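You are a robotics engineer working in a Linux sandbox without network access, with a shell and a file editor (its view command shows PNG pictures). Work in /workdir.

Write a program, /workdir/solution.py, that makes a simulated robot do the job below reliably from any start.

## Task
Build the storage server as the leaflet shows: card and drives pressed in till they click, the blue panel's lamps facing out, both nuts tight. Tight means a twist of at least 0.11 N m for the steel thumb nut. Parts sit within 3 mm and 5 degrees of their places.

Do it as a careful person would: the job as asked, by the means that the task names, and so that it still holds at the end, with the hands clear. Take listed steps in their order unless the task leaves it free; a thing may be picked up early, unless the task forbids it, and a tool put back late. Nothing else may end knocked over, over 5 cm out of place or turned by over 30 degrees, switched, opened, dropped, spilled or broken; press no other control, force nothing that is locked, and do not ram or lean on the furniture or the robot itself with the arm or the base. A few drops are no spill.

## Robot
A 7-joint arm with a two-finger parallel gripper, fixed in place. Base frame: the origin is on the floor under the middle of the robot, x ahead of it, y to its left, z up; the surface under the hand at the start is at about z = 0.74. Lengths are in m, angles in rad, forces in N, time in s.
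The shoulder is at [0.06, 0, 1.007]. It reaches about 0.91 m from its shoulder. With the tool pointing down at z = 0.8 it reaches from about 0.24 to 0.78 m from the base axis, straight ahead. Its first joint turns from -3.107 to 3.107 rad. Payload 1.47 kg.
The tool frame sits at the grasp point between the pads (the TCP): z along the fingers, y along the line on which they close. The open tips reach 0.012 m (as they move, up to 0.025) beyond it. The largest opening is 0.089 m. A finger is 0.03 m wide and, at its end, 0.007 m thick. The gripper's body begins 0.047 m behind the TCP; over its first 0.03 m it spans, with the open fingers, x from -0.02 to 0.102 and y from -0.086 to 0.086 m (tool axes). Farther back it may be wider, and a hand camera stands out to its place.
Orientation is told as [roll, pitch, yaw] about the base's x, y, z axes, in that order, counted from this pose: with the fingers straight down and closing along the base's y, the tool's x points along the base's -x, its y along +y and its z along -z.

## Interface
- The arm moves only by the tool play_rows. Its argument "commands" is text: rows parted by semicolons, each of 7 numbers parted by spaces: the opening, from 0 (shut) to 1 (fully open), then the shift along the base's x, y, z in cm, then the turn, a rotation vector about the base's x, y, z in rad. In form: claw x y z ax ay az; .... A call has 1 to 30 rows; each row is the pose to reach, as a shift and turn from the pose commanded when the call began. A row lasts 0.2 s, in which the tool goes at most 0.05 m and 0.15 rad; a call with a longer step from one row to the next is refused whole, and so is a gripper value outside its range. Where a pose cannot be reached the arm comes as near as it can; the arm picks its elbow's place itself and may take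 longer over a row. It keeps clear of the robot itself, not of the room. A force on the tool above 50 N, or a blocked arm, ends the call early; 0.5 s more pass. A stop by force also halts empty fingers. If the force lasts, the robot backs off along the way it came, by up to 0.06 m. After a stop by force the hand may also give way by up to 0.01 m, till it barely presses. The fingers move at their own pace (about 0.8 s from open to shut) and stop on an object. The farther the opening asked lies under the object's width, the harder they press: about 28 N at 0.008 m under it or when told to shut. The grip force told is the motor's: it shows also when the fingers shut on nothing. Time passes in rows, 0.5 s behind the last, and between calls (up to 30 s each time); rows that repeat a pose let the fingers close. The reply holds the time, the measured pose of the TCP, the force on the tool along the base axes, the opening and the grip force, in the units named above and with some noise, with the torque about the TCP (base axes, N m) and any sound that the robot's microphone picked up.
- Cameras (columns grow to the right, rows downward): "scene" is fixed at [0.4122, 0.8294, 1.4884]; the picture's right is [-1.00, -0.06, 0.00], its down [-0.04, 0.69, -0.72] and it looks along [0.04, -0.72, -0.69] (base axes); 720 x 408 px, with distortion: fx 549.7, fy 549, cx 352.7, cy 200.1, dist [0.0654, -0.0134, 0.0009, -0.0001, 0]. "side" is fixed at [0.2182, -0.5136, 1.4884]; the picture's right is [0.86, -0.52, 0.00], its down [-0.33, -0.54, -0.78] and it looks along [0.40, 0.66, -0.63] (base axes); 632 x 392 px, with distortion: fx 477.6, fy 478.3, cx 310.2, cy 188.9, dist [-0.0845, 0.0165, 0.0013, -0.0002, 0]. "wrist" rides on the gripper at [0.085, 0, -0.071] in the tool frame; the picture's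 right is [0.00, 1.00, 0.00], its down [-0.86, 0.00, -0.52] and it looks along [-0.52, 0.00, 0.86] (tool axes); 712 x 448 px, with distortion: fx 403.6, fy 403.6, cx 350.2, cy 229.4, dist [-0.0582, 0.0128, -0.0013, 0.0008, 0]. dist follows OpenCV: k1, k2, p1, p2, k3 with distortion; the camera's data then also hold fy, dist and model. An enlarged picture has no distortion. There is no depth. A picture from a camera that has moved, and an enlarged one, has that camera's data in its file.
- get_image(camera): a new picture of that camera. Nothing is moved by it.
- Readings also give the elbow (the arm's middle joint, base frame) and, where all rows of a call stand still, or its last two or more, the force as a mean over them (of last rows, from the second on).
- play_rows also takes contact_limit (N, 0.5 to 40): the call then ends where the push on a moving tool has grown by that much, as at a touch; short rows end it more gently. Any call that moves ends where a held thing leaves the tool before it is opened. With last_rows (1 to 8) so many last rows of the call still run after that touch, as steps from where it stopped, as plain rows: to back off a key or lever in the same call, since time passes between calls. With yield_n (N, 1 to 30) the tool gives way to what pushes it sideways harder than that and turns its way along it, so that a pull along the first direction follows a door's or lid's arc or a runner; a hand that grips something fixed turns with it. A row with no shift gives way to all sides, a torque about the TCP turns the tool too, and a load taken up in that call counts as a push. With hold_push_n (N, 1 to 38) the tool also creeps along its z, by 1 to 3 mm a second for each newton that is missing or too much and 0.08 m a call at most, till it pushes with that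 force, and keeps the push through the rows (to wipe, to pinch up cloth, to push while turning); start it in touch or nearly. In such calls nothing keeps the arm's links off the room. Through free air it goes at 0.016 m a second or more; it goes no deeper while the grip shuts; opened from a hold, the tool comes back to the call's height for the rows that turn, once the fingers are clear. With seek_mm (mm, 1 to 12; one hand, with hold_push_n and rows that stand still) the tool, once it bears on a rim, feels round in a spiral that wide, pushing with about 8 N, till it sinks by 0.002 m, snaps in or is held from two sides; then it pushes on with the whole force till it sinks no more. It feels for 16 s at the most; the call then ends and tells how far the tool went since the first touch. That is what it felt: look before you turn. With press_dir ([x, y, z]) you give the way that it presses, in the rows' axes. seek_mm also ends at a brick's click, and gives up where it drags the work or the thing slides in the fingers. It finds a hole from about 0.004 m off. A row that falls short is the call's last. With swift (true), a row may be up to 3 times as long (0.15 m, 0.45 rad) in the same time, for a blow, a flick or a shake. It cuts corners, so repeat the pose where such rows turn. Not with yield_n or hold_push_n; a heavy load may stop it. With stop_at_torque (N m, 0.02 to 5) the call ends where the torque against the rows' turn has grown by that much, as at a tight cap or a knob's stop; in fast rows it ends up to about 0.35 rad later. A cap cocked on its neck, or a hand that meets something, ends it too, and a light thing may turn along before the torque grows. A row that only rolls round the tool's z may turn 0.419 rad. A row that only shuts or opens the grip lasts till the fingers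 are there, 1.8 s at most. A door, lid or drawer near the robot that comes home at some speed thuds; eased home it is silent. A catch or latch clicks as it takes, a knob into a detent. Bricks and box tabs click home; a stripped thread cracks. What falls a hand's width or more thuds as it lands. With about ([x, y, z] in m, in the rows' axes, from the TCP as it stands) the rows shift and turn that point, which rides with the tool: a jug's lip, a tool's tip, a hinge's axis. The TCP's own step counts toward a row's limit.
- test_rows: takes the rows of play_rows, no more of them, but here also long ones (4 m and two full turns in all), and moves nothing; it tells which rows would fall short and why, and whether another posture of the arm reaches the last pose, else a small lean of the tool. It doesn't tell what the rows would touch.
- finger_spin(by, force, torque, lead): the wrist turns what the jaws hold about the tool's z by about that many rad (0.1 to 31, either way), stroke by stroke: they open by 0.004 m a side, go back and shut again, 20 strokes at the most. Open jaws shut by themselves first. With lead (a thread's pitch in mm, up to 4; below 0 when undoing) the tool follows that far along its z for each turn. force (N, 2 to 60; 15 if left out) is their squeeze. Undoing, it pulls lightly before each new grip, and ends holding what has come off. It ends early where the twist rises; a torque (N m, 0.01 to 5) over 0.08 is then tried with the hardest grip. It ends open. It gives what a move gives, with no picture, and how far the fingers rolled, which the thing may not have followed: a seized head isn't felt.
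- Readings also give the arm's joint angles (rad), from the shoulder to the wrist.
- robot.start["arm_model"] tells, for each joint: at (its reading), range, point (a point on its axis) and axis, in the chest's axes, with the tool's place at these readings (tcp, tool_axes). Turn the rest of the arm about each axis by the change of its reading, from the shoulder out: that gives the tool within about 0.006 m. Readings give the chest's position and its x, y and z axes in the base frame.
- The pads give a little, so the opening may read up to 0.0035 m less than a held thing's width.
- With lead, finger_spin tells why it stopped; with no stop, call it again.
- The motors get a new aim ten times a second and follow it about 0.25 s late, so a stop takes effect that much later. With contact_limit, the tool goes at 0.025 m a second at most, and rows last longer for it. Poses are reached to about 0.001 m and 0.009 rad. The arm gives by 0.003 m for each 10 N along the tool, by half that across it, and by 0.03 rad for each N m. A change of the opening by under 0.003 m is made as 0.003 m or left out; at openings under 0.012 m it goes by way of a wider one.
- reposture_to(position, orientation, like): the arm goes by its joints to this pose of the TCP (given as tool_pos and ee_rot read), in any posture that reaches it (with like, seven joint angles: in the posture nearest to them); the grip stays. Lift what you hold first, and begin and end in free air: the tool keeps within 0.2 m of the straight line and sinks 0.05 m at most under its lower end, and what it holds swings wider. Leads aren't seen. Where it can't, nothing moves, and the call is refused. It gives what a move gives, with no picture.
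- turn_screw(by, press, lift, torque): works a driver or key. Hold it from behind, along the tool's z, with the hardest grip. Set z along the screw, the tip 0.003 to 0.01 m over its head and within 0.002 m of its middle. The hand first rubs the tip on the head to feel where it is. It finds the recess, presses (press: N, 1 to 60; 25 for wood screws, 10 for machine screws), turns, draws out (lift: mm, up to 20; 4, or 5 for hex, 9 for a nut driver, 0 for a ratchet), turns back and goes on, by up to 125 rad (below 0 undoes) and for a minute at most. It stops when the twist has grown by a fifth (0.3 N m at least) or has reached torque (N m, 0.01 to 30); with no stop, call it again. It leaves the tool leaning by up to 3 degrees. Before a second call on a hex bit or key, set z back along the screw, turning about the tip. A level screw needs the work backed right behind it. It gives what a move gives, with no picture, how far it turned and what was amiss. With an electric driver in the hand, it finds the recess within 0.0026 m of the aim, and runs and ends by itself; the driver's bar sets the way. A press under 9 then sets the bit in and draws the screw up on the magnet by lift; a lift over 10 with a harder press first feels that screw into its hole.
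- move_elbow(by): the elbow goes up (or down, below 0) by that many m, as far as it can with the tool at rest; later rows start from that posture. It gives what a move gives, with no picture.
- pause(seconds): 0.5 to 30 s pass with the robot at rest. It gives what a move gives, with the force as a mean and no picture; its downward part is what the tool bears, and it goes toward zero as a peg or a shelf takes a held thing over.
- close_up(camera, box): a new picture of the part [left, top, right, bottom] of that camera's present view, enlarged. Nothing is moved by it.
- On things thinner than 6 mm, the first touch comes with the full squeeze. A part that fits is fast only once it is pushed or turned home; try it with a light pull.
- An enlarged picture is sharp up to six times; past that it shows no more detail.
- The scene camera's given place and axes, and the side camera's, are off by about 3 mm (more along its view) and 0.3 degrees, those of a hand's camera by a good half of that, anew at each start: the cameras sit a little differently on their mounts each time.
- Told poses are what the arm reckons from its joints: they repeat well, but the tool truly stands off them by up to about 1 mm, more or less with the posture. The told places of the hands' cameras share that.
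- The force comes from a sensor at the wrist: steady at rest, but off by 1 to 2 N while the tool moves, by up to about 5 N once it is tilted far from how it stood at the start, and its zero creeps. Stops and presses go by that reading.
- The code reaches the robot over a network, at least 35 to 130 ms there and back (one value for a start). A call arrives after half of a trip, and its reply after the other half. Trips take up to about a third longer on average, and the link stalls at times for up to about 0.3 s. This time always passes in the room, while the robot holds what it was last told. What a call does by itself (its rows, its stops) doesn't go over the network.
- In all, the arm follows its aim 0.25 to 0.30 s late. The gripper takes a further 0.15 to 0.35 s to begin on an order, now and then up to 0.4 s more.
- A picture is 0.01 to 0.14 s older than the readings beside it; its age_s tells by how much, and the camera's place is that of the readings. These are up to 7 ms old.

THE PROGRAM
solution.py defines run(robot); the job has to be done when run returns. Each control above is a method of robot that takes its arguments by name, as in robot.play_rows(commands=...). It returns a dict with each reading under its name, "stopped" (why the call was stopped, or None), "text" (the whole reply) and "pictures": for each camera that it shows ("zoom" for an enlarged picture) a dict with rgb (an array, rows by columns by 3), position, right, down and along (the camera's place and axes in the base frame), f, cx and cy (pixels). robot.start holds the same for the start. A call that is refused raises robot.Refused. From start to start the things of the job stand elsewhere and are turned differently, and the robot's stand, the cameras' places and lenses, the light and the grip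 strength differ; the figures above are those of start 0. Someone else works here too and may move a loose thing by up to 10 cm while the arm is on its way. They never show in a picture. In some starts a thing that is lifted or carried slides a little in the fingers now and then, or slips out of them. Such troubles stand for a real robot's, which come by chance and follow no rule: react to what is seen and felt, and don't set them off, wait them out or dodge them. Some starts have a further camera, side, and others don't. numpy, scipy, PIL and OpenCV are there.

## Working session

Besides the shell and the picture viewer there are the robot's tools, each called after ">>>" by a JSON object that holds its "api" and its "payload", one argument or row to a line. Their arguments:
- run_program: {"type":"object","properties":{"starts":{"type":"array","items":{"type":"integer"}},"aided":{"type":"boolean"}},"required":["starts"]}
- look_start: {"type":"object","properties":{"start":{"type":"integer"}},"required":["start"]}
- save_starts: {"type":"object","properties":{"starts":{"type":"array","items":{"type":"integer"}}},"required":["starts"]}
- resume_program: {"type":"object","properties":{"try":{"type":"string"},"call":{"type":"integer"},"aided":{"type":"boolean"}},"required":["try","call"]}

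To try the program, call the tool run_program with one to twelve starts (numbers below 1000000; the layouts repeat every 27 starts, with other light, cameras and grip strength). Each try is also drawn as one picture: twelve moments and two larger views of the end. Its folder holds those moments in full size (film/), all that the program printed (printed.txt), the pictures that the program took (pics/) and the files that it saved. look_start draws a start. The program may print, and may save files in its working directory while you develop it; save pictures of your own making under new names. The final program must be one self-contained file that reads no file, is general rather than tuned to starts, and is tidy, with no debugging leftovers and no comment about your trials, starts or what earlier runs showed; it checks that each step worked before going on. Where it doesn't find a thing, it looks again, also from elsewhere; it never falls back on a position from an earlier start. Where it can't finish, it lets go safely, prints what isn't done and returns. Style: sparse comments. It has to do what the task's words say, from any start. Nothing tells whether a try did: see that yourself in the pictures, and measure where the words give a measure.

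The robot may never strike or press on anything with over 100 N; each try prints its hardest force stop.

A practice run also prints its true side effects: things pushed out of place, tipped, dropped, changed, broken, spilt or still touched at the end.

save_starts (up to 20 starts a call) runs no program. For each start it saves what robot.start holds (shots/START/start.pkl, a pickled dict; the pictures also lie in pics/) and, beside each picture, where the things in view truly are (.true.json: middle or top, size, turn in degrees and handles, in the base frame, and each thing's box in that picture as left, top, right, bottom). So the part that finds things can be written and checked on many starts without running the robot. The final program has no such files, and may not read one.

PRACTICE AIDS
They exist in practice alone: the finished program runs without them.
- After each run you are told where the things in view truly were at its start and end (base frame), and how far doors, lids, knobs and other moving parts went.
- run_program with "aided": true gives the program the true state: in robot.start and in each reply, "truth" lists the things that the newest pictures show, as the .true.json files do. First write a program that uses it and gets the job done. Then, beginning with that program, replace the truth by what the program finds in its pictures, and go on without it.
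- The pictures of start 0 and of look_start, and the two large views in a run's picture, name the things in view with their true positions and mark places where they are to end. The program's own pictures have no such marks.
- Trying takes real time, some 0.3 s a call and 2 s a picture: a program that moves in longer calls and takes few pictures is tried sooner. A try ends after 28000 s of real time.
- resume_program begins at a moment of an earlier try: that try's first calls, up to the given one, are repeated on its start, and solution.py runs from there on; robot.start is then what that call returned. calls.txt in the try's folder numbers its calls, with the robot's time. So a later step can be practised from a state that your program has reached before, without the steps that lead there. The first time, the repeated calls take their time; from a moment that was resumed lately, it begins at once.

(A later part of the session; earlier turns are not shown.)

View /workdir/w/m1.png

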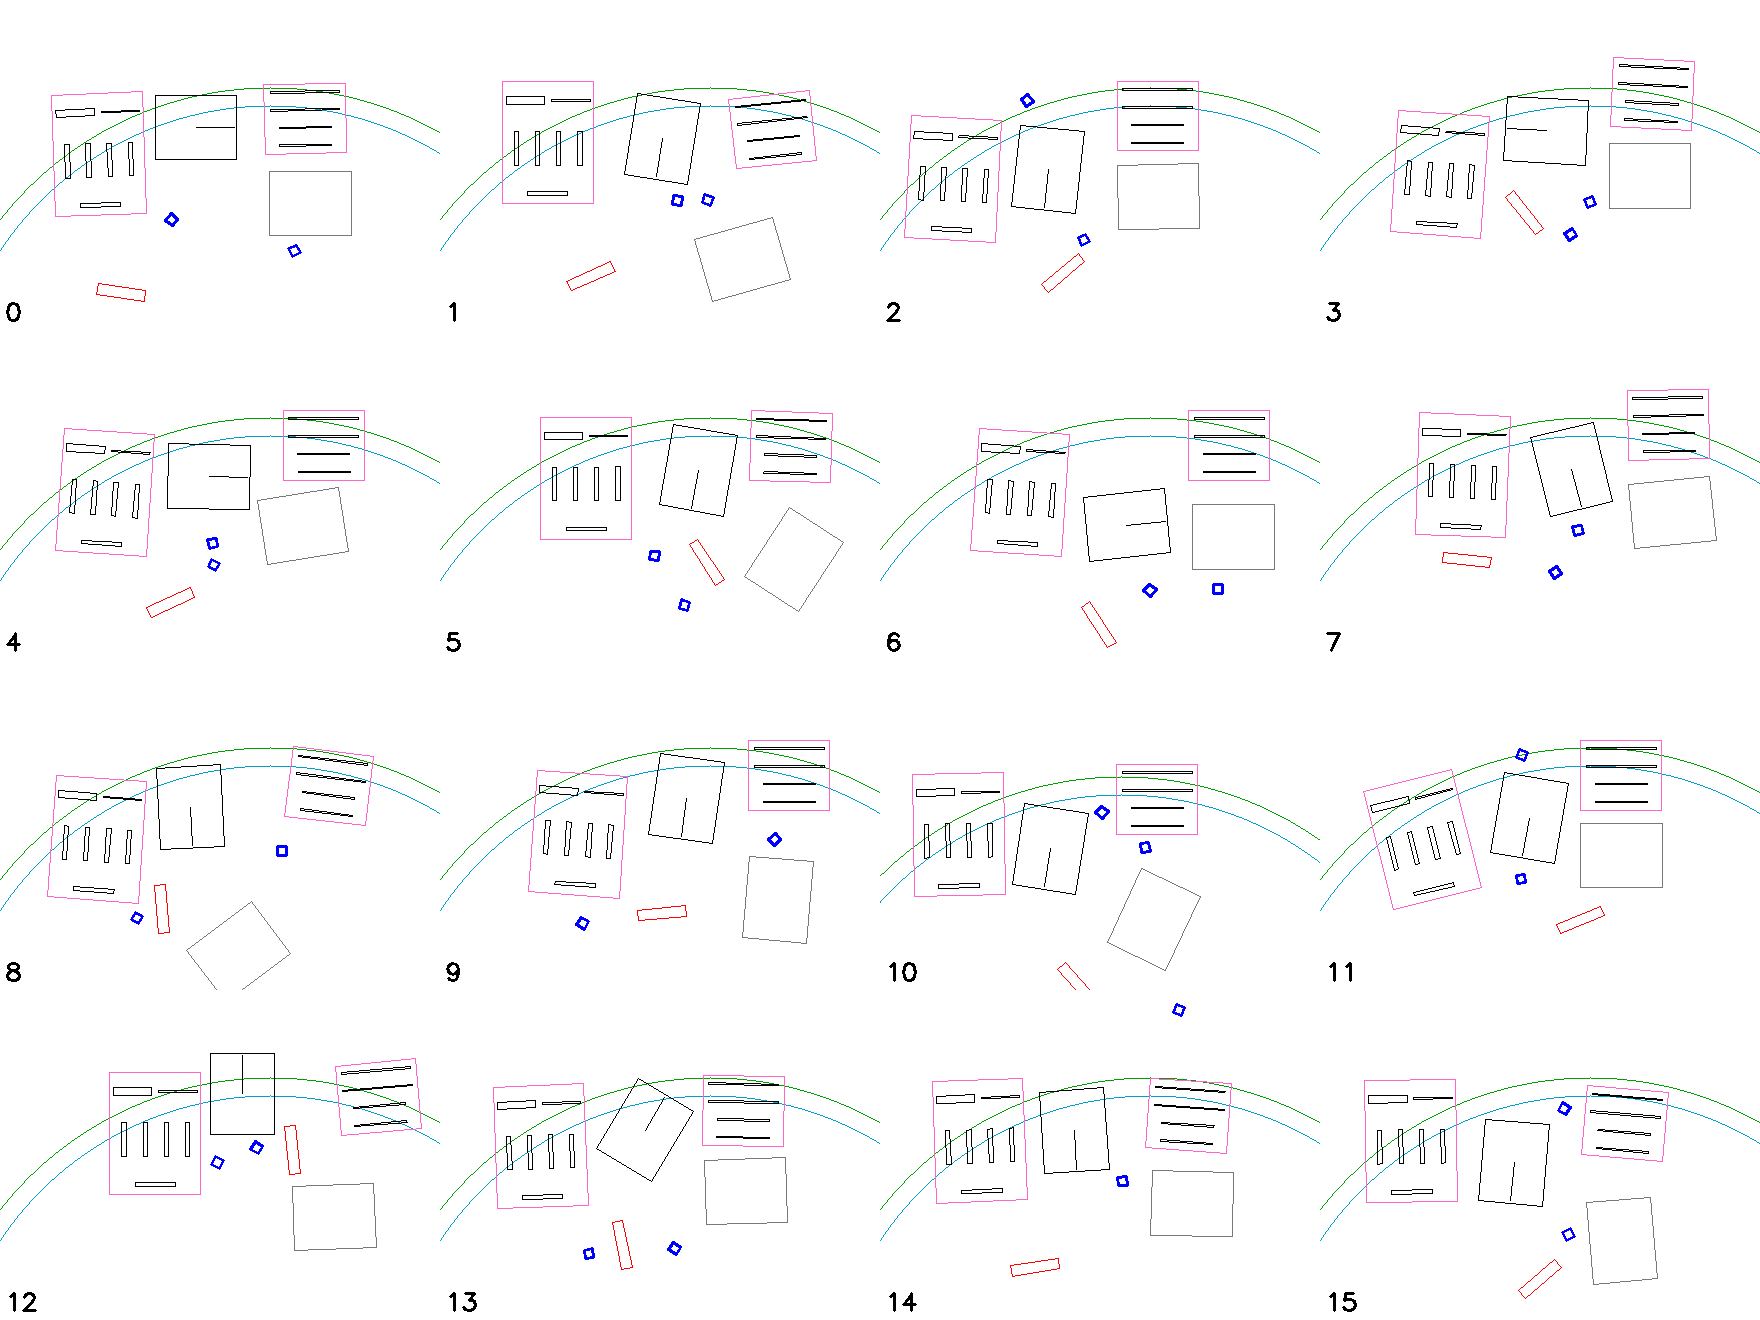

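View /workdir/w/m2.png

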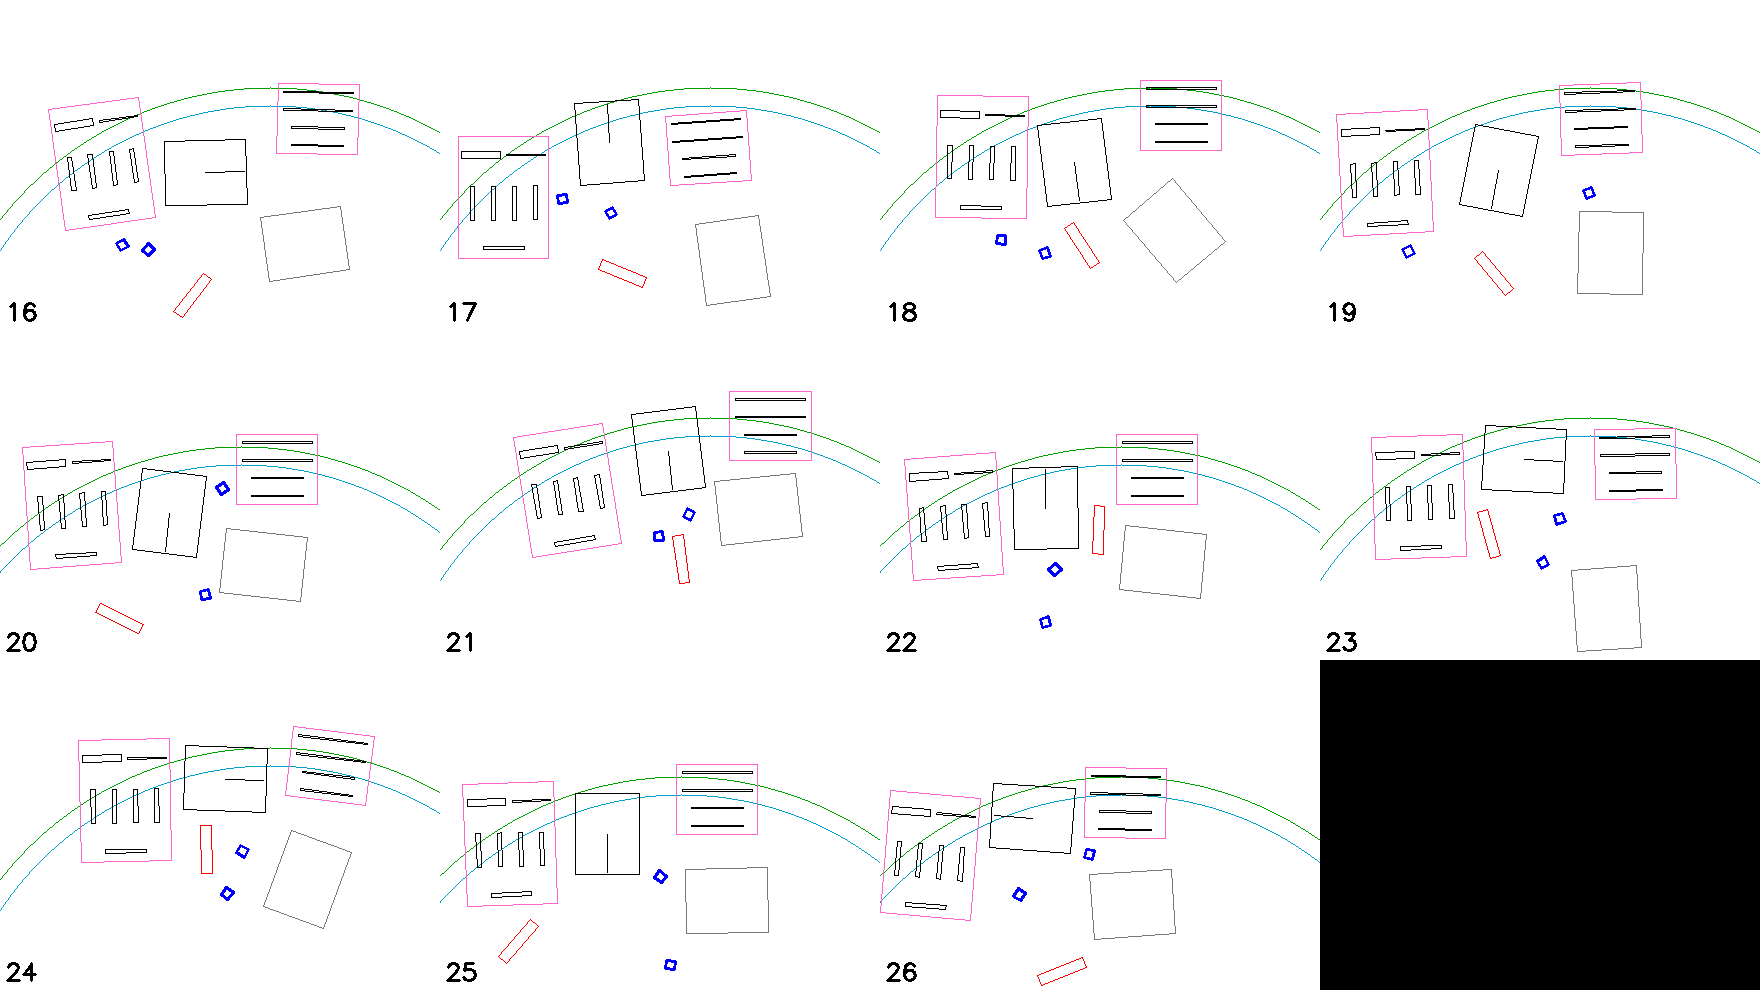

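```bash
cd /workdir; cat > w/base3.py <<'EOF'
import numpy as np, cv2
from scipy.spatial.transform import Rotation as Rot
R0=np.diag([-1.,1,-1]); S=np.array([0.06,0,1.007]); UP=np.array([0,0,1.])
def rz(a): return Rot.from_euler('z',a).as_matrix()
def rv(w): return Rot.from_rotvec(w).as_matrix()
def vec(R): return Rot.from_matrix(R).as_rotvec()
def pose_of(r): return np.array(r['tool_pos'],float), Rot.from_euler('xyz',r['ee_rot']).as_matrix()@R0
def ori(yaw=0,pitch=0,roll=0): return Rot.from_euler('xyz',[roll,pitch,yaw]).as_matrix()@R0
def az(p): return np.arctan2(p[1],p[0]-0.06)
def yaw_of(R): return np.arctan2(-R[0,1],R[1,1])
def slack(p,R):
    w=p-0.247*R[:,2]-S; u=w-R[:,2]*(w@R[:,2]); return 0.645-np.linalg.norm(w-0.076*u/np.linalg.norm(u))
def lean(p,R,L):
    ax=np.cross(rz(az(p))[:,0],UP); tip=p+R[:,2]*L
    for a in np.arange(0,0.8,0.02):
        Q=rv(ax*a)@R; q=tip-Q[:,2]*L
        if slack(q,Q)>0.004: break
    return q,Q
class Arm:
    def __init__(s,robot):
        s.r=robot; s.take(robot.start); s.p,s.R=s.mp,s.mR; s.g=min(1,robot.start['width']/0.089)
    def take(s,r):
        s.last=r; s.mp,s.mR=pose_of(r); return r
    def play(s,P,**kw):
        for i in range(0,len(P),30):
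            Q=P[i:i+30]
            r=s.take(s.r.play_rows(commands=';'.join(' '.join('%.5f'%v for v in (s.g,*((p-s.p)*100),*vec(R@s.R.T))) for p,R in Q),**kw))
            p,R=Q[-1]
            if 'on the row' in r['text']:
                d=p-s.p; f=np.clip((s.mp-s.p)@d/max(d@d,1e-12),0,1); s.p=s.p+f*d; s.R=rv(vec(R@s.R.T)*f)@s.R; break
            elif r['stopped'] or 'short' in r['text'] or kw.get('hold_push_n') or kw.get('yield_n'):
                s.p,s.R=s.mp,s.mR; s.say('RESYNC'); break
            s.p,s.R=p,R
        return r
    def go(s,p,R=None,g=None,step=0.04,hold=0,**kw):
        p=np.array(p,float); R=s.R if R is None else R; s.g=s.g if g is None else g; w=vec(R@s.R.T)
        n=max(1,int(np.ceil(max(np.linalg.norm(p-s.p)/step,np.linalg.norm(w)/0.14))))
        return s.play([(s.p+(p-s.p)*k/n,rv(w*k/n)@s.R) for k in list(range(1,n+1))+[n]*hold],**kw)
    def rel(s,d=(0,0,0),**kw): return s.go(s.p+d,**kw)
    def travel(s,p,yaw,z,L=0.0):
        p0=s.p+(s.R[:,2]+UP)*L; y0=yaw_of(s.R); p=np.array(p,float)
        a0=(y0-az(p0))%(2*np.pi)+az(p0); a1=(yaw-az(p))%(2*np.pi)+az(p)
        W=[(p0,a0),(np.r_[p0[:2],max(z,p0[2])],a0),(np.r_[p[:2],max(z,p[2])],a1),(p,a1)]; P=[]
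        for (u,a),(v,b) in zip(W,W[1:]):
            n=int(np.ceil(max(np.linalg.norm(v-u)/0.025,abs(b-a)/0.11)))
            if n: P+=[lean(u+(v-u)*k/n,ori(a+(b-a)*k/n),L) for k in list(range(1,n+1))+[n]]
        s.play(P)
        if abs(s.last['joint angles'][2])>0.3:
            s.say('elbow'); s.take(s.r.move_elbow(by=0.3)); s.say('elbow done')
    def home(s,p,yaw):
        j7=np.pi-(yaw-az(p))%(2*np.pi)
        s.p,s.R=np.array(p,float),ori(yaw)
        return s.take(s.r.reposture_to(position=list(p),orientation=[0,0,yaw],like=[az(p),0,0,1.8,0,1.5,j7]))
    def say(s,tag=''):
        r=s.last; print(tag,r['clock'],r['tool_pos'],'e',np.round((s.mp-s.p)*1000,1),np.round(vec(s.mR@s.R.T)*1000),'F',r['force'],r['moment'],'w',r['width'],r['grasp_force'],'q',np.round(r['joint angles'],2)[[2,3,6]],r['stopped'],[l for l in r['text'].split('\n') if l.split(':')[0] not in ('clock','tool_pos','ee_rot','force','moment','width','grasp_force','joint angles','elbow','chest position','chest axes',"joints allow a turn about the tool's z of")])
EOF
cat > w/exp1.py <<'EOF'
def Tf(x,y,yaw): return [np.array([x,y,740.])/1000, np.radians(yaw)]
def at(T,x,y,z): return T[0]+rz(T[1])@np.array([x,y,z])/1000
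A=Tf(618.87,270.45,-93.46); B=Tf(718.37,-163.18,-89.86); F=Tf(551.8,48.8,6.25)
TIP=25
def G(w): return float(np.clip(w/89,0,1))
def far(yaw,p): return abs((yaw-az(p))%(2*np.pi)-np.pi)
def place(a,robot,name,src,sx,sy,h,th,turn,dx,dy,seat,mouth,depth=12,press=6,off=0,side=None,extra=0,base=8,early=0):
    c=[(max(far(src[1]+turn+k,at(src,sx,sy,0)),far(F[1]+turn+extra+k,at(F,dx,dy,0))),k) for k in (0,np.pi)]; k=min(c)[1] if side is None else side
    p=at(src,sx,sy,base+h-depth+TIP)+rz(src[1]+turn)@[off/1000,0,0]; L=(h-depth+TIP)/1000
    a.g=G(th+14); a.travel(p+[0,0,0.025],src[1]+turn+k,0.92); a.go(p,ori(src[1]+turn+k),contact_limit=8); a.say(name+' at')
    a.rel(g=0,hold=2); a.say('grip')
    a.rel([0,0,0.02],step=0.01); a.say('lift')
    F2=F[1]+turn+k+extra
    q=at(F,dx,dy,mouth+4+h-depth+TIP)+rz(F[1]+turn+extra)@[off/1000,0,0]
    a.travel(q+[0,0,0.01],F2,0.74+0.15+L,L); a.go(q,ori(F2),hold=2); a.say('hover')
    robot.get_image(camera='wrist')
    a.rel([0,0,-(mouth+4-seat+(-early if early else 4))/1000],step=0.005,contact_limit=5); a.say('down'); print('  bottom z',a.mp[2]*1000-740-TIP+depth-h)
    a.rel(hold=3); a.say('rest')
    if press>6:
        for i in range(4):
            a.rel([0,0,-0.004],step=0.001,contact_limit=8); a.say('press'); print('  bottom z',a.mp[2]*1000-740-TIP+depth-h)
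            if 'click' in a.last['text'] or a.last['force'][2]>25: break
    robot.get_image(camera='wrist')
    a.rel(g=G(max(th+5,12.5)),hold=2); a.say('open'); a.rel([0,0,0.03],step=0.02); a.say('up')
def drag(a,robot,T,x,y,top,th,turn,d,depth,k=0):
    p=at(T,x,y,top-depth+TIP); a.g=G(th+12); a.travel(at(T,x,y,top+10+TIP),T[1]+turn+k,0.92); a.go(p,ori(T[1]+turn+k),contact_limit=8); a.say('drag at')
    a.rel(g=0,hold=2); a.say('grip'); D=rz(T[1])@np.array([*d,0])/1000
    for i in range(3): a.rel(D/3,step=0.004); a.say('drag')
    a.rel(-D/np.linalg.norm(D)*0.0005,hold=3); a.say('ease'); T[0]=T[0]+D
    robot.get_image(camera='wrist')
    a.rel(g=G(th+12),hold=2); a.rel([0,0,(depth+10)/1000],step=0.02); a.say('up'); robot.get_image(camera='wrist')
def run(robot):
    a=Arm(robot); a.home([0.5,0.05,1.05],np.pi/2)
    drag(a,robot,A,22,-12,108,9.5,np.pi/2,(0,-60),30,np.pi)
    A[0]+=rz(A[1])@[0,0.001,0]
    place(a,robot,'fan',A,-47.1,88,80,15,0,0,47,12,42,14)
    place(a,robot,'screen',A,47,88,96,3,0,0,66,12,57)
    place(a,robot,'card',A,0,-103.5,58,1.6,0,0,-60,14,22.5,10,press=20)
    for i,x in enumerate((66,22,-22,-66)):
        place(a,robot,'drive',A,x,-12.1,100,9.5,np.pi/2,36-24*i,-6,16,52,14,press=20)
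    robot.get_image(camera='wrist'); robot.get_image(camera='scene')
EOF
cat w/base3.py w/exp1.py > solution.py
```

```text
(no output)
```

>>> {"api": "run_program", "payload": {
  "starts": [6]
}}

```text
start 6: the program ran to its end; ended at 223 s after 118 calls; force stops 0; side effects: none; picture: runs/012_start6/film.png
truly, at the start (base frame, m): server frame middle [0.551, 0.048, 0.807], turned 6.0 degrees; server fan middle [0.71, 0.311, 0.788], turned -94.0 degrees; dust screen middle [0.704, 0.217, 0.796], turned -94.0 degrees; drive comb middle [0.343, 0.107, 0.748], turned 33.0 degrees; front panel middle [0.662, -0.165, 0.803], turned -90.0 degrees; vented panel middle [0.699, -0.165, 0.803], turned -90.0 degrees; side panel middle [0.736, -0.165, 0.803], turned -90.0 degrees; side panel middle [0.773, -0.165, 0.803], turned -90.0 degrees; server lid middle [0.526, -0.174, 0.754], turned 0.0 degrees; hard drive middle [0.611, 0.336, 0.798], turned -94.0 degrees; hard drive middle [0.608, 0.292, 0.798], turned -94.0 degrees; hard drive middle [0.606, 0.248, 0.798], turned -94.0 degrees; hard drive middle [0.603, 0.204, 0.798], turned -94.0 degrees; controller card middle [0.513, 0.276, 0.777], turned -94.0 degrees; steel thumb nut middle [0.415, 0.0, 0.747], turned -131.0 degrees; steel thumb nut middle [0.418, -0.141, 0.747], turned 0.0 degrees
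truly, at the end (base frame, m): server frame middle [0.551, 0.048, 0.807], turned 6.0 degrees; server fan middle [0.547, 0.095, 0.792], turned 6.0 degrees; dust screen middle [0.545, 0.113, 0.8], turned 6.0 degrees; drive comb middle [0.343, 0.107, 0.748], turned 33.0 degrees; front panel middle [0.662, -0.165, 0.803], turned -90.0 degrees; vented panel middle [0.699, -0.165, 0.803], turned -90.0 degrees; side panel middle [0.736, -0.165, 0.803], turned -90.0 degrees; side panel middle [0.773, -0.165, 0.803], turned -90.0 degrees; server lid middle [0.526, -0.174, 0.754], turned 0.0 degrees; hard drive middle [0.553, 0.185, 0.762], turned 39.0 degrees; hard drive middle [0.54, 0.041, 0.807], turned 6.0 degrees; hard drive middle [0.564, 0.043, 0.807], turned 6.0 degrees; hard drive middle [0.588, 0.046, 0.807], turned 6.0 degrees; controller card middle [0.558, -0.015, 0.784], turned 6.0 degrees; steel thumb nut middle [0.415, 0.0, 0.747], turned -131.0 degrees; steel thumb nut middle [0.418, -0.141, 0.747], turned 0.0 degrees
 -2. -1.] F [0.0, -0.4, -0.4] [0.06, 0.0, -0.01] w 0.0148 0.1 q [-0.03  2.09 -1.6 ] None []
drive at 201.1 [0.5517, 0.3407, 0.8705] e [-0.2  0.1 11.5] [-2.  0. -0.] F [-0.1, -0.4, 0.1] [0.07, -0.01, 0.0] w 0.0241 0.0 q [0.03 1.61 0.68] None []
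grip 202.9 [0.5515, 0.3407, 0.8699] e [-0.4  0.1 10.9] [-2.  0. -0.] F [0.0, -0.4, -0.1] [0.06, 0.01, -0.01] w 0.0096 27.5 q [0.03 1.61 0.68] None ['mean force: [-0.03, -0.34, -0.05]']
lift 204.2 [0.5522, 0.3405, 0.8903] e [ 0.3 -0.1 11.3] [-2.  0. -0.] F [0.0, -0.1, -1.4] [0.03, 0.0, 0.0] w 0.0096 27.4 q [0.03 1.58 0.68] None []
RESYNC 207.2 [0.5382, 0.2279, 1.0117] e [0. 0. 0.] [0. 0. 0.] F [-0.2, -0.3, -0.7] [0.06, -0.01, 0.0] w 0.0 22.6 q [ 0.06  1.69 -0.14] stopped in row 13: the held thing left the tool; the commanded pose is now the measured one ['heard: thud', 'stopped in row 13: the held thing left the tool; the commanded pose is now the measured one']
hover 209.8 [0.5162, 0.0389, 0.9069] e [-0.5 -0.  -0.1] [-0.  4. -1.] F [0.1, -0.2, -0.1] [0.05, 0.02, -0.01] w 0.0 22.3 q [-0.06  2.18 -1.6 ] None ['mean force: [0.12, -0.42, -0.25]']
down 212.3 [0.5163, 0.0388, 0.8626] e [-0.4 -0.1 -0.4] [-0.  4. -1.] F [0.0, -0.2, 0.0] [0.04, -0.01, 0.0] w 0.0 23.0 q [-0.06  2.24 -1.6 ] None []
  bottom z 11.600000000000023
rest 213.8 [0.5163, 0.0388, 0.8628] e [-0.4 -0.1 -0.2] [-0.  4. -1.] F [0.0, -0.2, 0.0] [0.04, 0.0, 0.0] w 0.0 22.8 q [-0.06  2.24 -1.6 ] None ['mean force: [0.04, -0.22, 0.03]']
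press 215.4 [0.5163, 0.0388, 0.8584] e [-0.4 -0.1 -0.6] [-0.  4. -1.] F [0.1, -0.1, 0.0] [0.02, 0.0, 0.0] w 0.0 22.6 q [-0.06  2.24 -1.6 ] None []
  bottom z 7.400000000000091
press 217.1 [0.5165, 0.0388, 0.8553] e [-0.2 -0.1  0.3] [-0.  4. -1.] F [0.1, -0.3, 0.0] [0.05, 0.0, 0.0] w 0.0 22.7 q [-0.06  2.24 -1.6 ] None []
  bottom z 4.2999999999999545
press 218.7 [0.5163, 0.0386, 0.8507] e [-0.4 -0.3 -0.3] [-1.  5. -1.] F [0.1, -0.2, 0.0] [0.04, 0.0, 0.0] w 0.0 22.4 q [-0.06  2.25 -1.6 ] None []
  bottom z -0.2999999999999545
press 220.4 [0.5162, 0.0386, 0.8476] e [-0.5 -0.3  0.6] [-0.  4. -1.] F [0.0, -0.2, 0.1] [0.05, 0.0, -0.01] w 0.0 23.2 q [-0.06  2.25 -1.6 ] None []
  bottom z -3.3999999999999773
open 222.1 [0.5158, 0.0388, 0.8463] e [-0.9 -0.1 -0.7] [-1.  5. -1.] F [-2.1, -0.5, 0.0] [0.05, 0.03, -0.01] w 0.0145 0.0 q [-0.06  2.25 -1.6 ] None ['mean force: [-1.11, -0.34, 0.18]']
up 223.2 [0.5167, 0.0391, 0.8776] e [0.  0.2 0.6] [-0.  4. -1.] F [0.1, -0.1, -0.5] [0.03, 0.01, -0.01] w 0.0148 0.1 q [-0.06  2.22 -1.6 ] None []
```

```bash
cd /workdir; cut -c1-330 runs/012_start6/printed.txt | sed 's/the commanded pose now lies.*got//; s/the commanded pose is now the measured one//g' | head -120
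```

```text
drag at 11.9 [0.6054, 0.2489, 0.8429] e [-0.2 -0.3 -0.1] [-2. -3.  1.] F [0.0, -0.1, 0.1] [0.0, 0.0, 0.0] w 0.0212 0.0 q [0.24 1.63 0.59] None []
grip 13.6 [0.6055, 0.249, 0.8428] e [-0.1 -0.2 -0.2] [-0. -3.  1.] F [0.2, -0.1, 0.0] [0.01, 0.01, 0.0] w 0.0093 28.4 q [0.24 1.64 0.59] None ['mean force: [0.09, -0.02, 0.12]']
drag 15.4 [0.5864, 0.2501, 0.8432] e [ 0.8 -0.3  0.2] [ -2. -10.  -2.] F [2.7, -0.8, 0.0] [-0.01, -0.18, -0.06] w 0.0093 27.9 q [0.24 1.73 0.61] None []
drag 17.1 [0.5651, 0.2517, 0.8428] e [-0.5  0.1 -0.2] [-0. -7. -1.] F [1.8, 0.1, 0.0] [0.03, -0.06, -0.05] w 0.0093 28.6 q [0.25 1.82 0.62] None []
drag 18.7 [0.5462, 0.2528, 0.843] e [ 0.5 -0.   0. ] [ -1. -11.  -1.] F [2.8, -0.7, 0.0] [0.02, -0.14, -0.04] w 0.0093 27.9 q [0.26 1.89 0.64] None []
ease 20.2 [0.5462, 0.2528, 0.843] e [ 0. -0.  0.] [ -1. -11.  -1.] F [3.0, -0.3, 0.0] [0.0, -0.18, -0.05] w 0.0093 27.8 q [0.26 1.89 0.64] None ['mean force: [3.06, -0.38, 0.03]']
up 23.1 [0.5461, 0.2529, 0.8829] e [-0.1  0.1 -0.1] [ 4.  1. -0.] F [0.3, -0.1, -0.1] [0.02, 0.04, 0.0] w 0.0215 0.0 q [0.27 1.85 0.61] None []
fan at 30.1 [0.6507, 0.3156, 0.8388] e [ 0.  -0.1 -0.2] [4. 3. 3.] F [-0.1, -0.1, 0.1] [0.02, -0.01, 0.0] w 0.0287 0.1 q [-0.    1.19  2.12] None []
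grip 32.0 [0.6508, 0.3155, 0.8389] e [ 0.1 -0.2 -0.1] [ 3.  3. -0.] F [0.2, 0.0, 0.3] [0.03, -0.01, -0.07] w 0.0151 27.8 q [-0.    1.19  2.12] None ['mean force: [0.15, -0.07, 0.18]']
lift 33.2 [0.6507, 0.3158, 0.8589] e [ 0.   0.1 -0.1] [3. 4. 3.] F [0.1, -0.2, -0.6] [0.04, 0.02, 0.0] w 0.0148 28.0 q [-0.    1.17  2.12] None []
hover 40.7 [0.5466, 0.0949, 0.8773] e [-0.1 -0.6  0.3] [ 1.  2. -0.] F [0.0, -0.3, -0.3] [0.04, 0.01, 0.0] w 0.0148 27.9 q [0.15 2.08 0.11] None ['mean force: [0.15, -0.2, -0.46]']
down 43.2 [0.5456, 0.0955, 0.8426] e [-1.1 -0.   0. ] [ 1.  2. -0.] F [-1.2, -0.5, 0.4] [0.0, 0.06, -0.01] w 0.0148 27.9 q [0.14 2.11 0.12] stopped in row 8: the force on the tool changed by as much as was asked;  ["stopped in row 8: the force on the tool
  bottom z 11.600000000000023
rest 44.7 [0.5458, 0.0957, 0.8427] e [-0.9  0.2  0.1] [-1.  5. -2.] F [-2.5, -0.8, 1.0] [-0.04, 0.1, -0.02] w 0.0148 27.8 q [0.14 2.1  0.12] None ['mean force: [-2.07, -0.73, 0.85]']
open 46.4 [0.5465, 0.0958, 0.8427] e [-0.2  0.3  0.1] [ 4. -3. -2.] F [-0.1, -0.2, 0.1] [0.02, -0.01, 0.0] w 0.02 0.1 q [0.14 2.11 0.12] None ['mean force: [-0.77, -0.4, 0.36]']
up 47.5 [0.5468, 0.0953, 0.8731] e [ 0.1 -0.2  0.5] [ 0.  0. -0.] F [0.0, -0.1, -0.1] [0.02, 0.02, 0.0] w 0.02 0.1 q [0.14 2.08 0.11] None []
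screen at 54.3 [0.6447, 0.2216, 0.8569] e [-0.3 -0.2 -0.1] [0. 4. 1.] F [-0.1, -0.4, 0.0] [0.06, 0.0, 0.0] w 0.0171 0.0 q [-0.03  1.47  1.98] None []
grip 56.2 [0.6448, 0.2216, 0.857] e [-0.2 -0.2  0. ] [ 0.  4. -0.] F [0.3, -0.3, 0.0] [0.04, 0.01, -0.03] w 0.0029 24.5 q [-0.03  1.47  1.98] None ['mean force: [0.06, -0.16, 0.21]']
lift 57.4 [0.6447, 0.2216, 0.8772] e [-0.3 -0.2  0.2] [0. 4. 1.] F [0.1, 0.0, -0.2] [0.0, 0.02, -0.01] w 0.0029 24.4 q [-0.03  1.45  1.98] None []
hover 64.9 [0.5442, 0.1139, 0.9103] e [-0.4 -0.5  0.3] [-0.  2. -1.] F [0.2, -0.2, -0.1] [0.02, 0.02, 0.0] w 0.0029 24.8 q [0.09 2.02 0.14] None ['mean force: [0.15, -0.12, -0.26]']
down 68.1 [0.5447, 0.1145, 0.861] e [0.1 0.1 0. ] [-0.  2. -1.] F [-0.2, -0.1, 0.7] [0.03, 0.02, 0.01] w 0.0029 25.2 q [0.09 2.08 0.14] stopped in row 11: the force on the tool changed by as much as was asked;  ["stopped in row 11: the force on the tool c
  bottom z 12.0
rest 69.6 [0.5448, 0.1145, 0.861] e [0.2 0.1 0. ] [-0.  2. -1.] F [0.0, -0.1, 0.3] [0.03, 0.0, 0.01] w 0.0029 25.2 q [0.09 2.08 0.14] None ['mean force: [-0.16, -0.18, 0.53]']
open 71.1 [0.5448, 0.1145, 0.861] e [0.2 0.1 0. ] [-0.  2. -1.] F [0.0, -0.1, 0.0] [0.02, 0.0, 0.0] w 0.0119 0.1 q [0.09 2.08 0.14] None ['mean force: [-0.01, -0.21, 0.13]']
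up 72.2 [0.5448, 0.1145, 0.8909] e [ 0.2  0.1 -0.1] [ 0.  0. -2.] F [0.0, -0.1, -0.3] [0.02, 0.0, 0.0] w 0.0119 0.1 q [0.09 2.05 0.14] None []
card at 79.2 [0.4566, 0.28, 0.8209] e [-0.1 -0.3 -0.1] [ 2. -2.  2.] F [0.0, -0.1, 0.3] [0.02, 0.0, 0.01] w 0.0159 0.0 q [0.17 2.17 2.3 ] None []
grip 81.1 [0.4569, 0.2799, 0.8209] e [ 0.2 -0.4 -0.1] [ 2. -5. -2.] F [1.5, -0.4, 0.1] [0.02, -0.07, -0.05] w 0.0017 23.7 q [0.17 2.17 2.3 ] None ['mean force: [0.73, -0.25, 0.15]']
lift 82.3 [0.4561, 0.2799, 0.8405] e [-0.6 -0.4 -0.5] [-0. -2.  1.] F [0.0, -0.1, -0.4] [0.02, 0.01, 0.0] w 0.0017 24.3 q [0.18 2.15 2.29] None []
hover 90.0 [0.5588, -0.0108, 0.8391] e [ 0.5  0.  -0.4] [-4. -2. -1.] F [-0.1, -0.1, -0.2] [0.02, -0.02, 0.0] w 0.0017 24.0 q [-0.09  2.1  -0.15] None ['mean force: [0.18, -0.14, -0.44]']
down 91.5 [0.5582, -0.0107, 0.8323] e [-0.1  0.1  0. ] [-4. -2. -1.] F [0.1, 0.4, -1.3] [0.03, -0.02, 0.0] w 0.0017 23.7 q [-0.09  2.11 -0.15] stopped in row 4: the force on the tool changed by as much as was asked;  ["stopped in row 4: the force on the t
  bottom z 19.300000000000068
rest 92.9 [0.5582, -0.0108, 0.8323] e [-0.1  0.   0. ] [-4. -2. -1.] F [0.0, 0.4, -2.7] [0.03, 0.02, 0.01] w 0.0017 23.6 q [-0.09  2.11 -0.15] None ['mean force: [0.1, 0.37, -2.55]']
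press 94.5 [0.5583, -0.0107, 0.8323] e [-0.   0.1  4. ] [-4. -2. -1.] F [-3.5, 0.3, 5.5] [0.02, 0.11, 0.0] w 0.0017 23.9 q [-0.09  2.11 -0.15] None []
  bottom z 19.300000000000068
press 96.2 [0.5585, -0.0106, 0.8316] e [0.2 0.2 7.3] [-4.  2. -0.] F [-5.5, 0.3, 10.4] [0.01, 0.28, 0.0] w 0.0017 24.0 q [-0.09  2.1  -0.15] None []
  bottom z 18.600000000000023
press 97.8 [0.5586, -0.0106, 0.8278] e [0.3 0.2 7.5] [-4.  3. -0.] F [-6.0, 0.2, 11.2] [0.03, 0.35, -0.01] w 0.0017 24.4 q [-0.09  2.1  -0.15] None ['heard: snap']
  bottom z 14.799999999999955
press 99.7 [0.5585, -0.0108, 0.8278] e [0.2 0.  7.5] [-2.  2. -0.] F [-1.2, 0.1, 0.5] [0.04, -0.04, 0.0] w 0.0017 23.8 q [-0.09  2.11 -0.15] stopped in row 5: the force on the tool changed by as much as was asked;  ["stopped in row 5: the force on the too
  bottom z 14.799999999999955
open 101.4 [0.5585, -0.0108, 0.8278] e [0.2 0.  7.5] [-2.  2. -0.] F [0.1, -0.1, 0.1] [0.03, 0.02, 0.01] w 0.0119 0.0 q [-0.09  2.11 -0.15] None ['mean force: [-0.08, -0.09, 0.13]']
up 102.5 [0.5576, -0.0107, 0.8578] e [-0.7  0.1  7.5] [-2.  2. -0.] F [0.2, -0.1, -0.1] [0.03, 0.03, 0.0] w 0.0119 0.2 q [-0.09  2.09 -0.15] None []
drive at 108.2 [0.5437, 0.2086, 0.8656] e [-0.2 -0.3  6.6] [-5.  3.  1.] F [0.1, -0.1, 0.3] [0.02, 0.03, 0.01] w 0.0241 0.0 q [0.08 1.95 0.49] None []
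grip 110.0 [0.544, 0.2087, 0.866] e [ 0.1 -0.2  7. ] [-4. -2.  1.] F [-0.1, 0.0, 0.3] [-0.02, 0.0, 0.0] w 0.0093 27.6 q [0.08 1.96 0.49] None ['mean force: [-0.1, -0.03, 0.15]']
lift 111.3 [0.5438, 0.2087, 0.886] e [-0.1 -0.2  7. ] [-2. -2.  1.] F [0.1, -0.1, -1.2] [0.02, 0.02, 0.0] w 0.0093 27.5 q [0.08 1.94 0.49] None []
hover 118.7 [0.5883, 0.0467, 0.9143] e [ 0.1 -0.1  7.3] [ 2. -4. -2.] F [-0.1, -0.2, -1.2] [0.04, 0.0, 0.0] w 0.0093 27.4 q [ 0.07  1.89 -1.58] None ['mean force: [0.07, -0.13, -1.32]']
down 121.4 [0.5885, 0.0465, 0.8752] e [ 0.3 -0.3  0. ] [ 2. -4. -2.] F [0.1, 0.0, 0.0] [0.05, 0.03, 0.01] w 0.0093 27.5 q [ 0.07  1.94 -1.57] stopped in row 9: the force on the tool changed by as much as was asked;  ["stopped in row 9: the force on the to
  bottom z 24.199999999999932
rest 122.9 [0.5885, 0.0465, 0.8752] e [ 0.3 -0.3  0. ] [ 2. -4. -2.] F [0.3, -0.1, 0.1] [0.06, 0.01, 0.0] w 0.0093 27.9 q [ 0.07  1.94 -1.57] None ['mean force: [0.21, -0.07, 0.05]']
press 124.5 [0.5894, 0.0466, 0.8752] e [ 1.2 -0.2  4. ] [ 2. -2. -2.] F [-1.8, -0.1, 6.7] [0.01, 0.2, -0.05] w 0.0093 28.4 q [ 0.07  1.93 -1.57] None []
  bottom z 24.199999999999932
press 126.2 [0.5898, 0.0466, 0.875] e [ 1.6 -0.2  7.8] [ 3. -5. -2.] F [-2.9, -0.2, 10.8] [0.07, 0.21, -0.02] w 0.0096 27.7 q [ 0.07  1.93 -1.57] None []
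  bottom z 24.0
press 127.8 [0.5898, 0.0467, 0.8749] e [ 1.6 -0.1 11.7] [ 3. -9. -2.] F [-4.3, -0.8, 16.7] [0.04, 0.22, -0.01] w 0.0096 27.9 q [ 0.07  1.94 -1.57] None []
  bottom z 23.899999999999977
press 129.6 [0.5897, 0.0468, 0.8752] e [ 1.5  0.  12. ] [ 2. -2. -2.] F [0.0, 0.0, 1.0] [0.05, 0.01, 0.0] w 0.0096 27.5 q [ 0.07  1.93 -1.57] stopped in row 5: the force on the tool changed by as much as was asked;  ["stopped in row 5: the force on the to
  bottom z 24.199999999999932
open 131.4 [0.5886, 0.0466, 0.8741] e [ 0.4 -0.2 10.9] [ 2. -4. -2.] F [0.0, -0.3, 0.1] [0.06, 0.01, 0.0] w 0.0148 0.0 q [ 0.07  1.94 -1.57] None ['mean force: [0.06, -0.1, 0.27]']
up 132.4 [0.588, 0.0462, 0.9044] e [-0.2 -0.6 11.2] [ 2. -4. -2.] F [0.0, -0.2, 0.0] [0.04, 0.01, 0.0] w 0.0148 0.0 q [ 0.08  1.9  -1.58] None []
drive at 139.3 [0.5462, 0.2526, 0.8704] e [-0.4 -0.2 11.4] [4. 2. 3.] F [0.0, -0.3, -0.2] [0.06, 0.01, 0.0] w 0.0235 0.1 q [0.06 1.86 0.55] None []
grip 141.0 [0.5465, 0.2527, 0.8704] e [-0.1 -0.1 11.4] [ 4. -0.  3.] F [0.1, -0.3, -0.2] [0.04, 0.01, -0.01] w 0.0096 28.3 q [0.06 1.86 0.55] None ['mean force: [0.12, -0.27, -0.16]']
lift 142.2 [0.5462, 0.2525, 0.89] e [-0.4 -0.3 11. ] [ 4. -0.  3.] F [0.1, -0.3, -1.4] [0.05, 0.01, 0.0] w 0.0096 28.3 q [0.06 1.84 0.55] None []
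hover 149.7 [0.5641, 0.0442, 0.9184] e [-0.3  0.1 11.4] [ 1. -2. -1.] F [-0.1, -0.3, -1.1] [0.06, 0.0, 0.0] w 0.0093 28.0 q [ 0.01  1.98 -1.59] None ['mean force: [0.12, -0.18, -1.26]']
down 152.3 [0.5646, 0.0444, 0.8793] e [0.2 0.3 0. ] [ 1. -4. -1.] F [0.3, 0.1, 0.0] [0.04, -0.03, -0.01] w 0.0093 27.5 q [ 0.02  2.03 -1.59] stopped in row 9: the force on the tool changed by as much as was asked;  ["stopped in row 9: the force on the too
  bottom z 28.299999999999955
rest 153.8 [0.5647, 0.0443, 0.8794] e [0.3 0.2 0.1] [ 1. -4. -1.] F [0.3, 0.1, -0.3] [0.03, -0.03, -0.01] w 0.0093 27.7 q [ 0.02  2.03 -1.59] None ['mean force: [0.36, 0.14, -0.24]']
press 155.4 [0.5653, 0.0443, 0.8795] e [0.9 0.2 4.2] [ 1. -4. -1.] F [-1.1, 0.0, 6.4] [0.03, 0.14, -0.03] w 0.0093 28.0 q [ 0.02  2.03 -1.59] None []
  bottom z 28.5
press 157.1 [0.5658, 0.0443, 0.8794] e [1.4 0.2 8.1] [ 3. -5. -3.] F [-3.5, 0.1, 11.4] [0.05, 0.17, -0.07] w 0.0096 27.4 q [ 0.02  2.03 -1.59] None []
  bottom z 28.399999999999977
press 158.7 [0.5658, 0.0443, 0.8793] e [ 1.4  0.2 12. ] [ 3. -9. -2.] F [-6.0, 0.2, 17.9] [0.07, 0.22, -0.07] w 0.0096 28.3 q [ 0.02  2.03 -1.59] None []
  bottom z 28.299999999999955
press 160.5 [0.5651, 0.0442, 0.8795] e [ 0.7  0.1 12.2] [ 2. -3. -0.] F [0.5, 0.3, 0.7] [0.11, -0.02, -0.01] w 0.0093 27.8 q [ 0.02  2.03 -1.59] stopped in row 5: the force on the tool changed by as much as was asked;  ["stopped in row 5: the force on the
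  bottom z 28.5
open 162.3 [0.5645, 0.0441, 0.8784] e [ 0.1 -0.  11.1] [-0.  3. -1.] F [-0.1, -0.1, -0.1] [0.03, -0.01, 0.01] w 0.0148 0.0 q [ 0.02  2.03 -1.59] None ['mean force: [0.17, -0.04, 0.24]']
up 163.3 [0.5644, 0.0438, 0.9089] e [ 0.  -0.3 11.6] [ 0.  0. -0.] F [0.1, -0.2, -0.4] [0.04, 0.02, 0.0] w 0.0148 0.0 q [ 0.02  1.99 -1.59] None []
drive at 170.0 [0.5488, 0.2967, 0.8706] e [-0.4 -0.  11.6] [-0. -3. -1.] F [-0.1, -0.3, -0.2] [0.06, 0.0, 0.0] w 0.0241 0.1 q [0.04 1.75 0.62] None []
grip 171.9 [0.5488, 0.2967, 0.8706] e [-0.4 -0.  11.6] [-0. -5. -1.] F [-0.1, -0.2, -0.1] [0.04, 0.0, 0.01] w 0.0096 27.9 q [0.04 1.75 0.62] None ['mean force: [-0.04, -0.29, -0.12]']
lift 173.1 [0.549, 0.2968, 0.8902] e [-0.2  0.1 11.2] [-0. -5. -1.] F [-0.1, -0.2, -1.5] [0.04, -0.01, -0.01] w 0.0093 27.2 q [0.04 1.73 0.62] None []
hover 180.6 [0.5404, 0.0415, 0.9183] e [-0.1 -0.  11.3] [1. 5. 1.] F [0.0, -0.3, -1.1] [0.06, 0.0, 0.0] w 0.0093 27.9 q [-0.04  2.07 -1.6 ] None ['mean force: [0.1, -0.28, -1.22]']
down 183.4 [0.5415, 0.0415, 0.8795] e [ 1. -0.  0.] [2. 2. 1.] F [0.7, -0.3, 0.3] [0.08, -0.05, -0.02] w 0.0093 28.2 q [-0.04  2.12 -1.6 ] stopped in row 9: the force on the tool changed by as much as was asked;  ["stopped in row 9: the force on the tool 
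  bottom z 28.5
rest 184.9 [0.5408, 0.0412, 0.8798] e [ 0.3 -0.3  0.3] [ 2. -2. -0.] F [1.0, 0.1, -0.1] [0.13, -0.07, -0.03] w 0.0093 28.1 q [-0.04  2.13 -1.6 ] None ['mean force: [0.95, 0.05, -0.14]']
press 186.5 [0.5414, 0.0417, 0.8794] e [0.9 0.2 3.9] [0. 0. 1.] F [-0.6, -0.6, 6.9] [0.0, 0.09, 0.0] w 0.0093 28.3 q [-0.04  2.12 -1.6 ] None []
  bottom z 28.399999999999977
press 188.2 [0.5423, 0.0417, 0.8792] e [1.8 0.2 7.7] [ 0. -2. -2.] F [-2.0, -0.8, 11.5] [0.0, 0.15, -0.07] w 0.0096 28.3 q [-0.04  2.12 -1.6 ] None []
  bottom z 28.199999999999932
press 189.8 [0.5422, 0.0416, 0.8792] e [ 1.7  0.1 11.7] [ 1. -5. -2.] F [-4.6, -0.9, 18.5] [0.06, 0.18, -0.07] w 0.0096 27.2 q [-0.04  2.13 -1.6 ] None []
  bottom z 28.199999999999932
press 191.6 [0.5408, 0.041, 0.8797] e [ 0.3 -0.5 12.2] [ 2. -2. -2.] F [-0.4, -0.2, 1.5] [0.11, 0.07, 0.0] w 0.0093 27.7 q [-0.04  2.13 -1.6 ] stopped in row 5: the force on the tool changed by as much as was asked;  ["stopped in row 5: the force on the t
  bottom z 28.700000000000045
open 193.3 [0.5408, 0.0412, 0.8785] e [ 0.3 -0.3 11. ] [ 2. -2. -2.] F [0.0, -0.3, -0.1] [0.06, 0.0, 0.0] w 0.0148 0.0 q [-0.04  2.13 -1.6 ] None ['mean force: [-0.04, -0.23, 0.18]']
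up 194.4 [0.5402, 0.0413, 0.9093] e [-0.3 -0.2 11.8] [ 1. -2. -1.] F [0.0, -0.4, -0.4] [0.06, 0.0, -0.01] w 0.0148 0.1 q [-0.03  2.09 -1.6 ] None []
drive at 201.1 [0.5517, 0.3407, 0.8705] e [-0.2  0.1 11.5] [-2.  0. -0.] F [-0.1, -0.4, 0.1] [0.07, -0.01, 0.0] w 0.0241 0.0 q [0.03 1.61 0.68] None []
grip 202.9 [0.5515, 0.3407, 0.8699] e [-0.4  0.1 10.9] [-2.  0. -0.] F [0.0, -0.4, -0.1] [0.06, 0.01, -0.01] w 0.0096 27.5 q [0.03 1.61 0.68] None ['mean force: [-0.03, -0.34, -0.05]']
lift 204.2 [0.5522, 0.3405, 0.8903] e [ 0.3 -0.1 11.3] [-2.  0. -0.] F [0.0, -0.1, -1.4] [0.03, 0.0, 0.0] w 0.0096 27.4 q [0.03 1.58 0.68] None []
RESYNC 207.2 [0.5382, 0.2279, 1.0117] e [0. 0. 0.] [0. 0. 0.] F [-0.2, -0.3, -0.7] [0.06, -0.01, 0.0] w 0.0 22.6 q [ 0.06  1.69 -0.14] stopped in row 13: the held thing left the tool;  ['heard: thud', 'stopped in row 13: the held thing left the tool; the commanded pose is now the measure
hover 209.8 [0.5162, 0.0389, 0.9069] e [-0.5 -0.  -0.1] [-0.  4. -1.] F [0.1, -0.2, -0.1] [0.05, 0.02, -0.01] w 0.0 22.3 q [-0.06  2.18 -1.6 ] None ['mean force: [0.12, -0.42, -0.25]']
down 212.3 [0.5163, 0.0388, 0.8626] e [-0.4 -0.1 -0.4] [-0.  4. -1.] F [0.0, -0.2, 0.0] [0.04, -0.01, 0.0] w 0.0 23.0 q [-0.06  2.24 -1.6 ] None []
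  bottom z 11.600000000000023
rest 213.8 [0.5163, 0.0388, 0.8628] e [-0.4 -0.1 -0.2] [-0.  4. -1.] F [0.0, -0.2, 0.0] [0.04, 0.0, 0.0] w 0.0 22.8 q [-0.06  2.24 -1.6 ] None ['mean force: [0.04, -0.22, 0.03]']
press 215.4 [0.5163, 0.0388, 0.8584] e [-0.4 -0.1 -0.6] [-0.  4. -1.] F [0.1, -0.1, 0.0] [0.02, 0.0, 0.0] w 0.0 22.6 q [-0.06  2.24 -1.6 ] None []
  bottom z 7.400000000000091
press 217.1 [0.5165, 0.0388, 0.8553] e [-0.2 -0.1  0.3] [-0.  4. -1.] F [0.1, -0.3, 0.0] [0.05, 0.0, 0.0] w 0.0 22.7 q [-0.06  2.24 -1.6 ] None []
  bottom z 4.2999999999999545
press 218.7 [0.5163, 0.0386, 0.8507] e [-0.4 -0.3 -0.3] [-1.  5. -1.] F [0.1, -0.2, 0.0] [0.04, 0.0, 0.0] w 0.0 22.4 q [-0.06  2.25 -1.6 ] None []
  bottom z -0.2999999999999545
press 220.4 [0.5162, 0.0386, 0.8476] e [-0.5 -0.3  0.6] [-0.  4. -1.] F [0.0, -0.2, 0.1] [0.05, 0.0, -0.01] w 0.0 23.2 q [-0.06  2.25 -1.6 ] None []
  bottom z -3.3999999999999773
open 222.1 [0.5158, 0.0388, 0.8463] e [-0.9 -0.1 -0.7] [-1.  5. -1.] F [-2.1, -0.5, 0.0] [0.05, 0.03, -0.01] w 0.0145 0.0 q [-0.06  2.25 -1.6 ] None ['mean force: [-1.11, -0.34, 0.18]']
up 223.2 [0.5167, 0.0391, 0.8776] e [0.  0.2 0.6] [-0.  4. -1.] F [0.1, -0.1, -0.5] [0.03, 0.01, -0.01] w 0.0148 0.1 q [-0.06  2.22 -1.6 ] None []
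```

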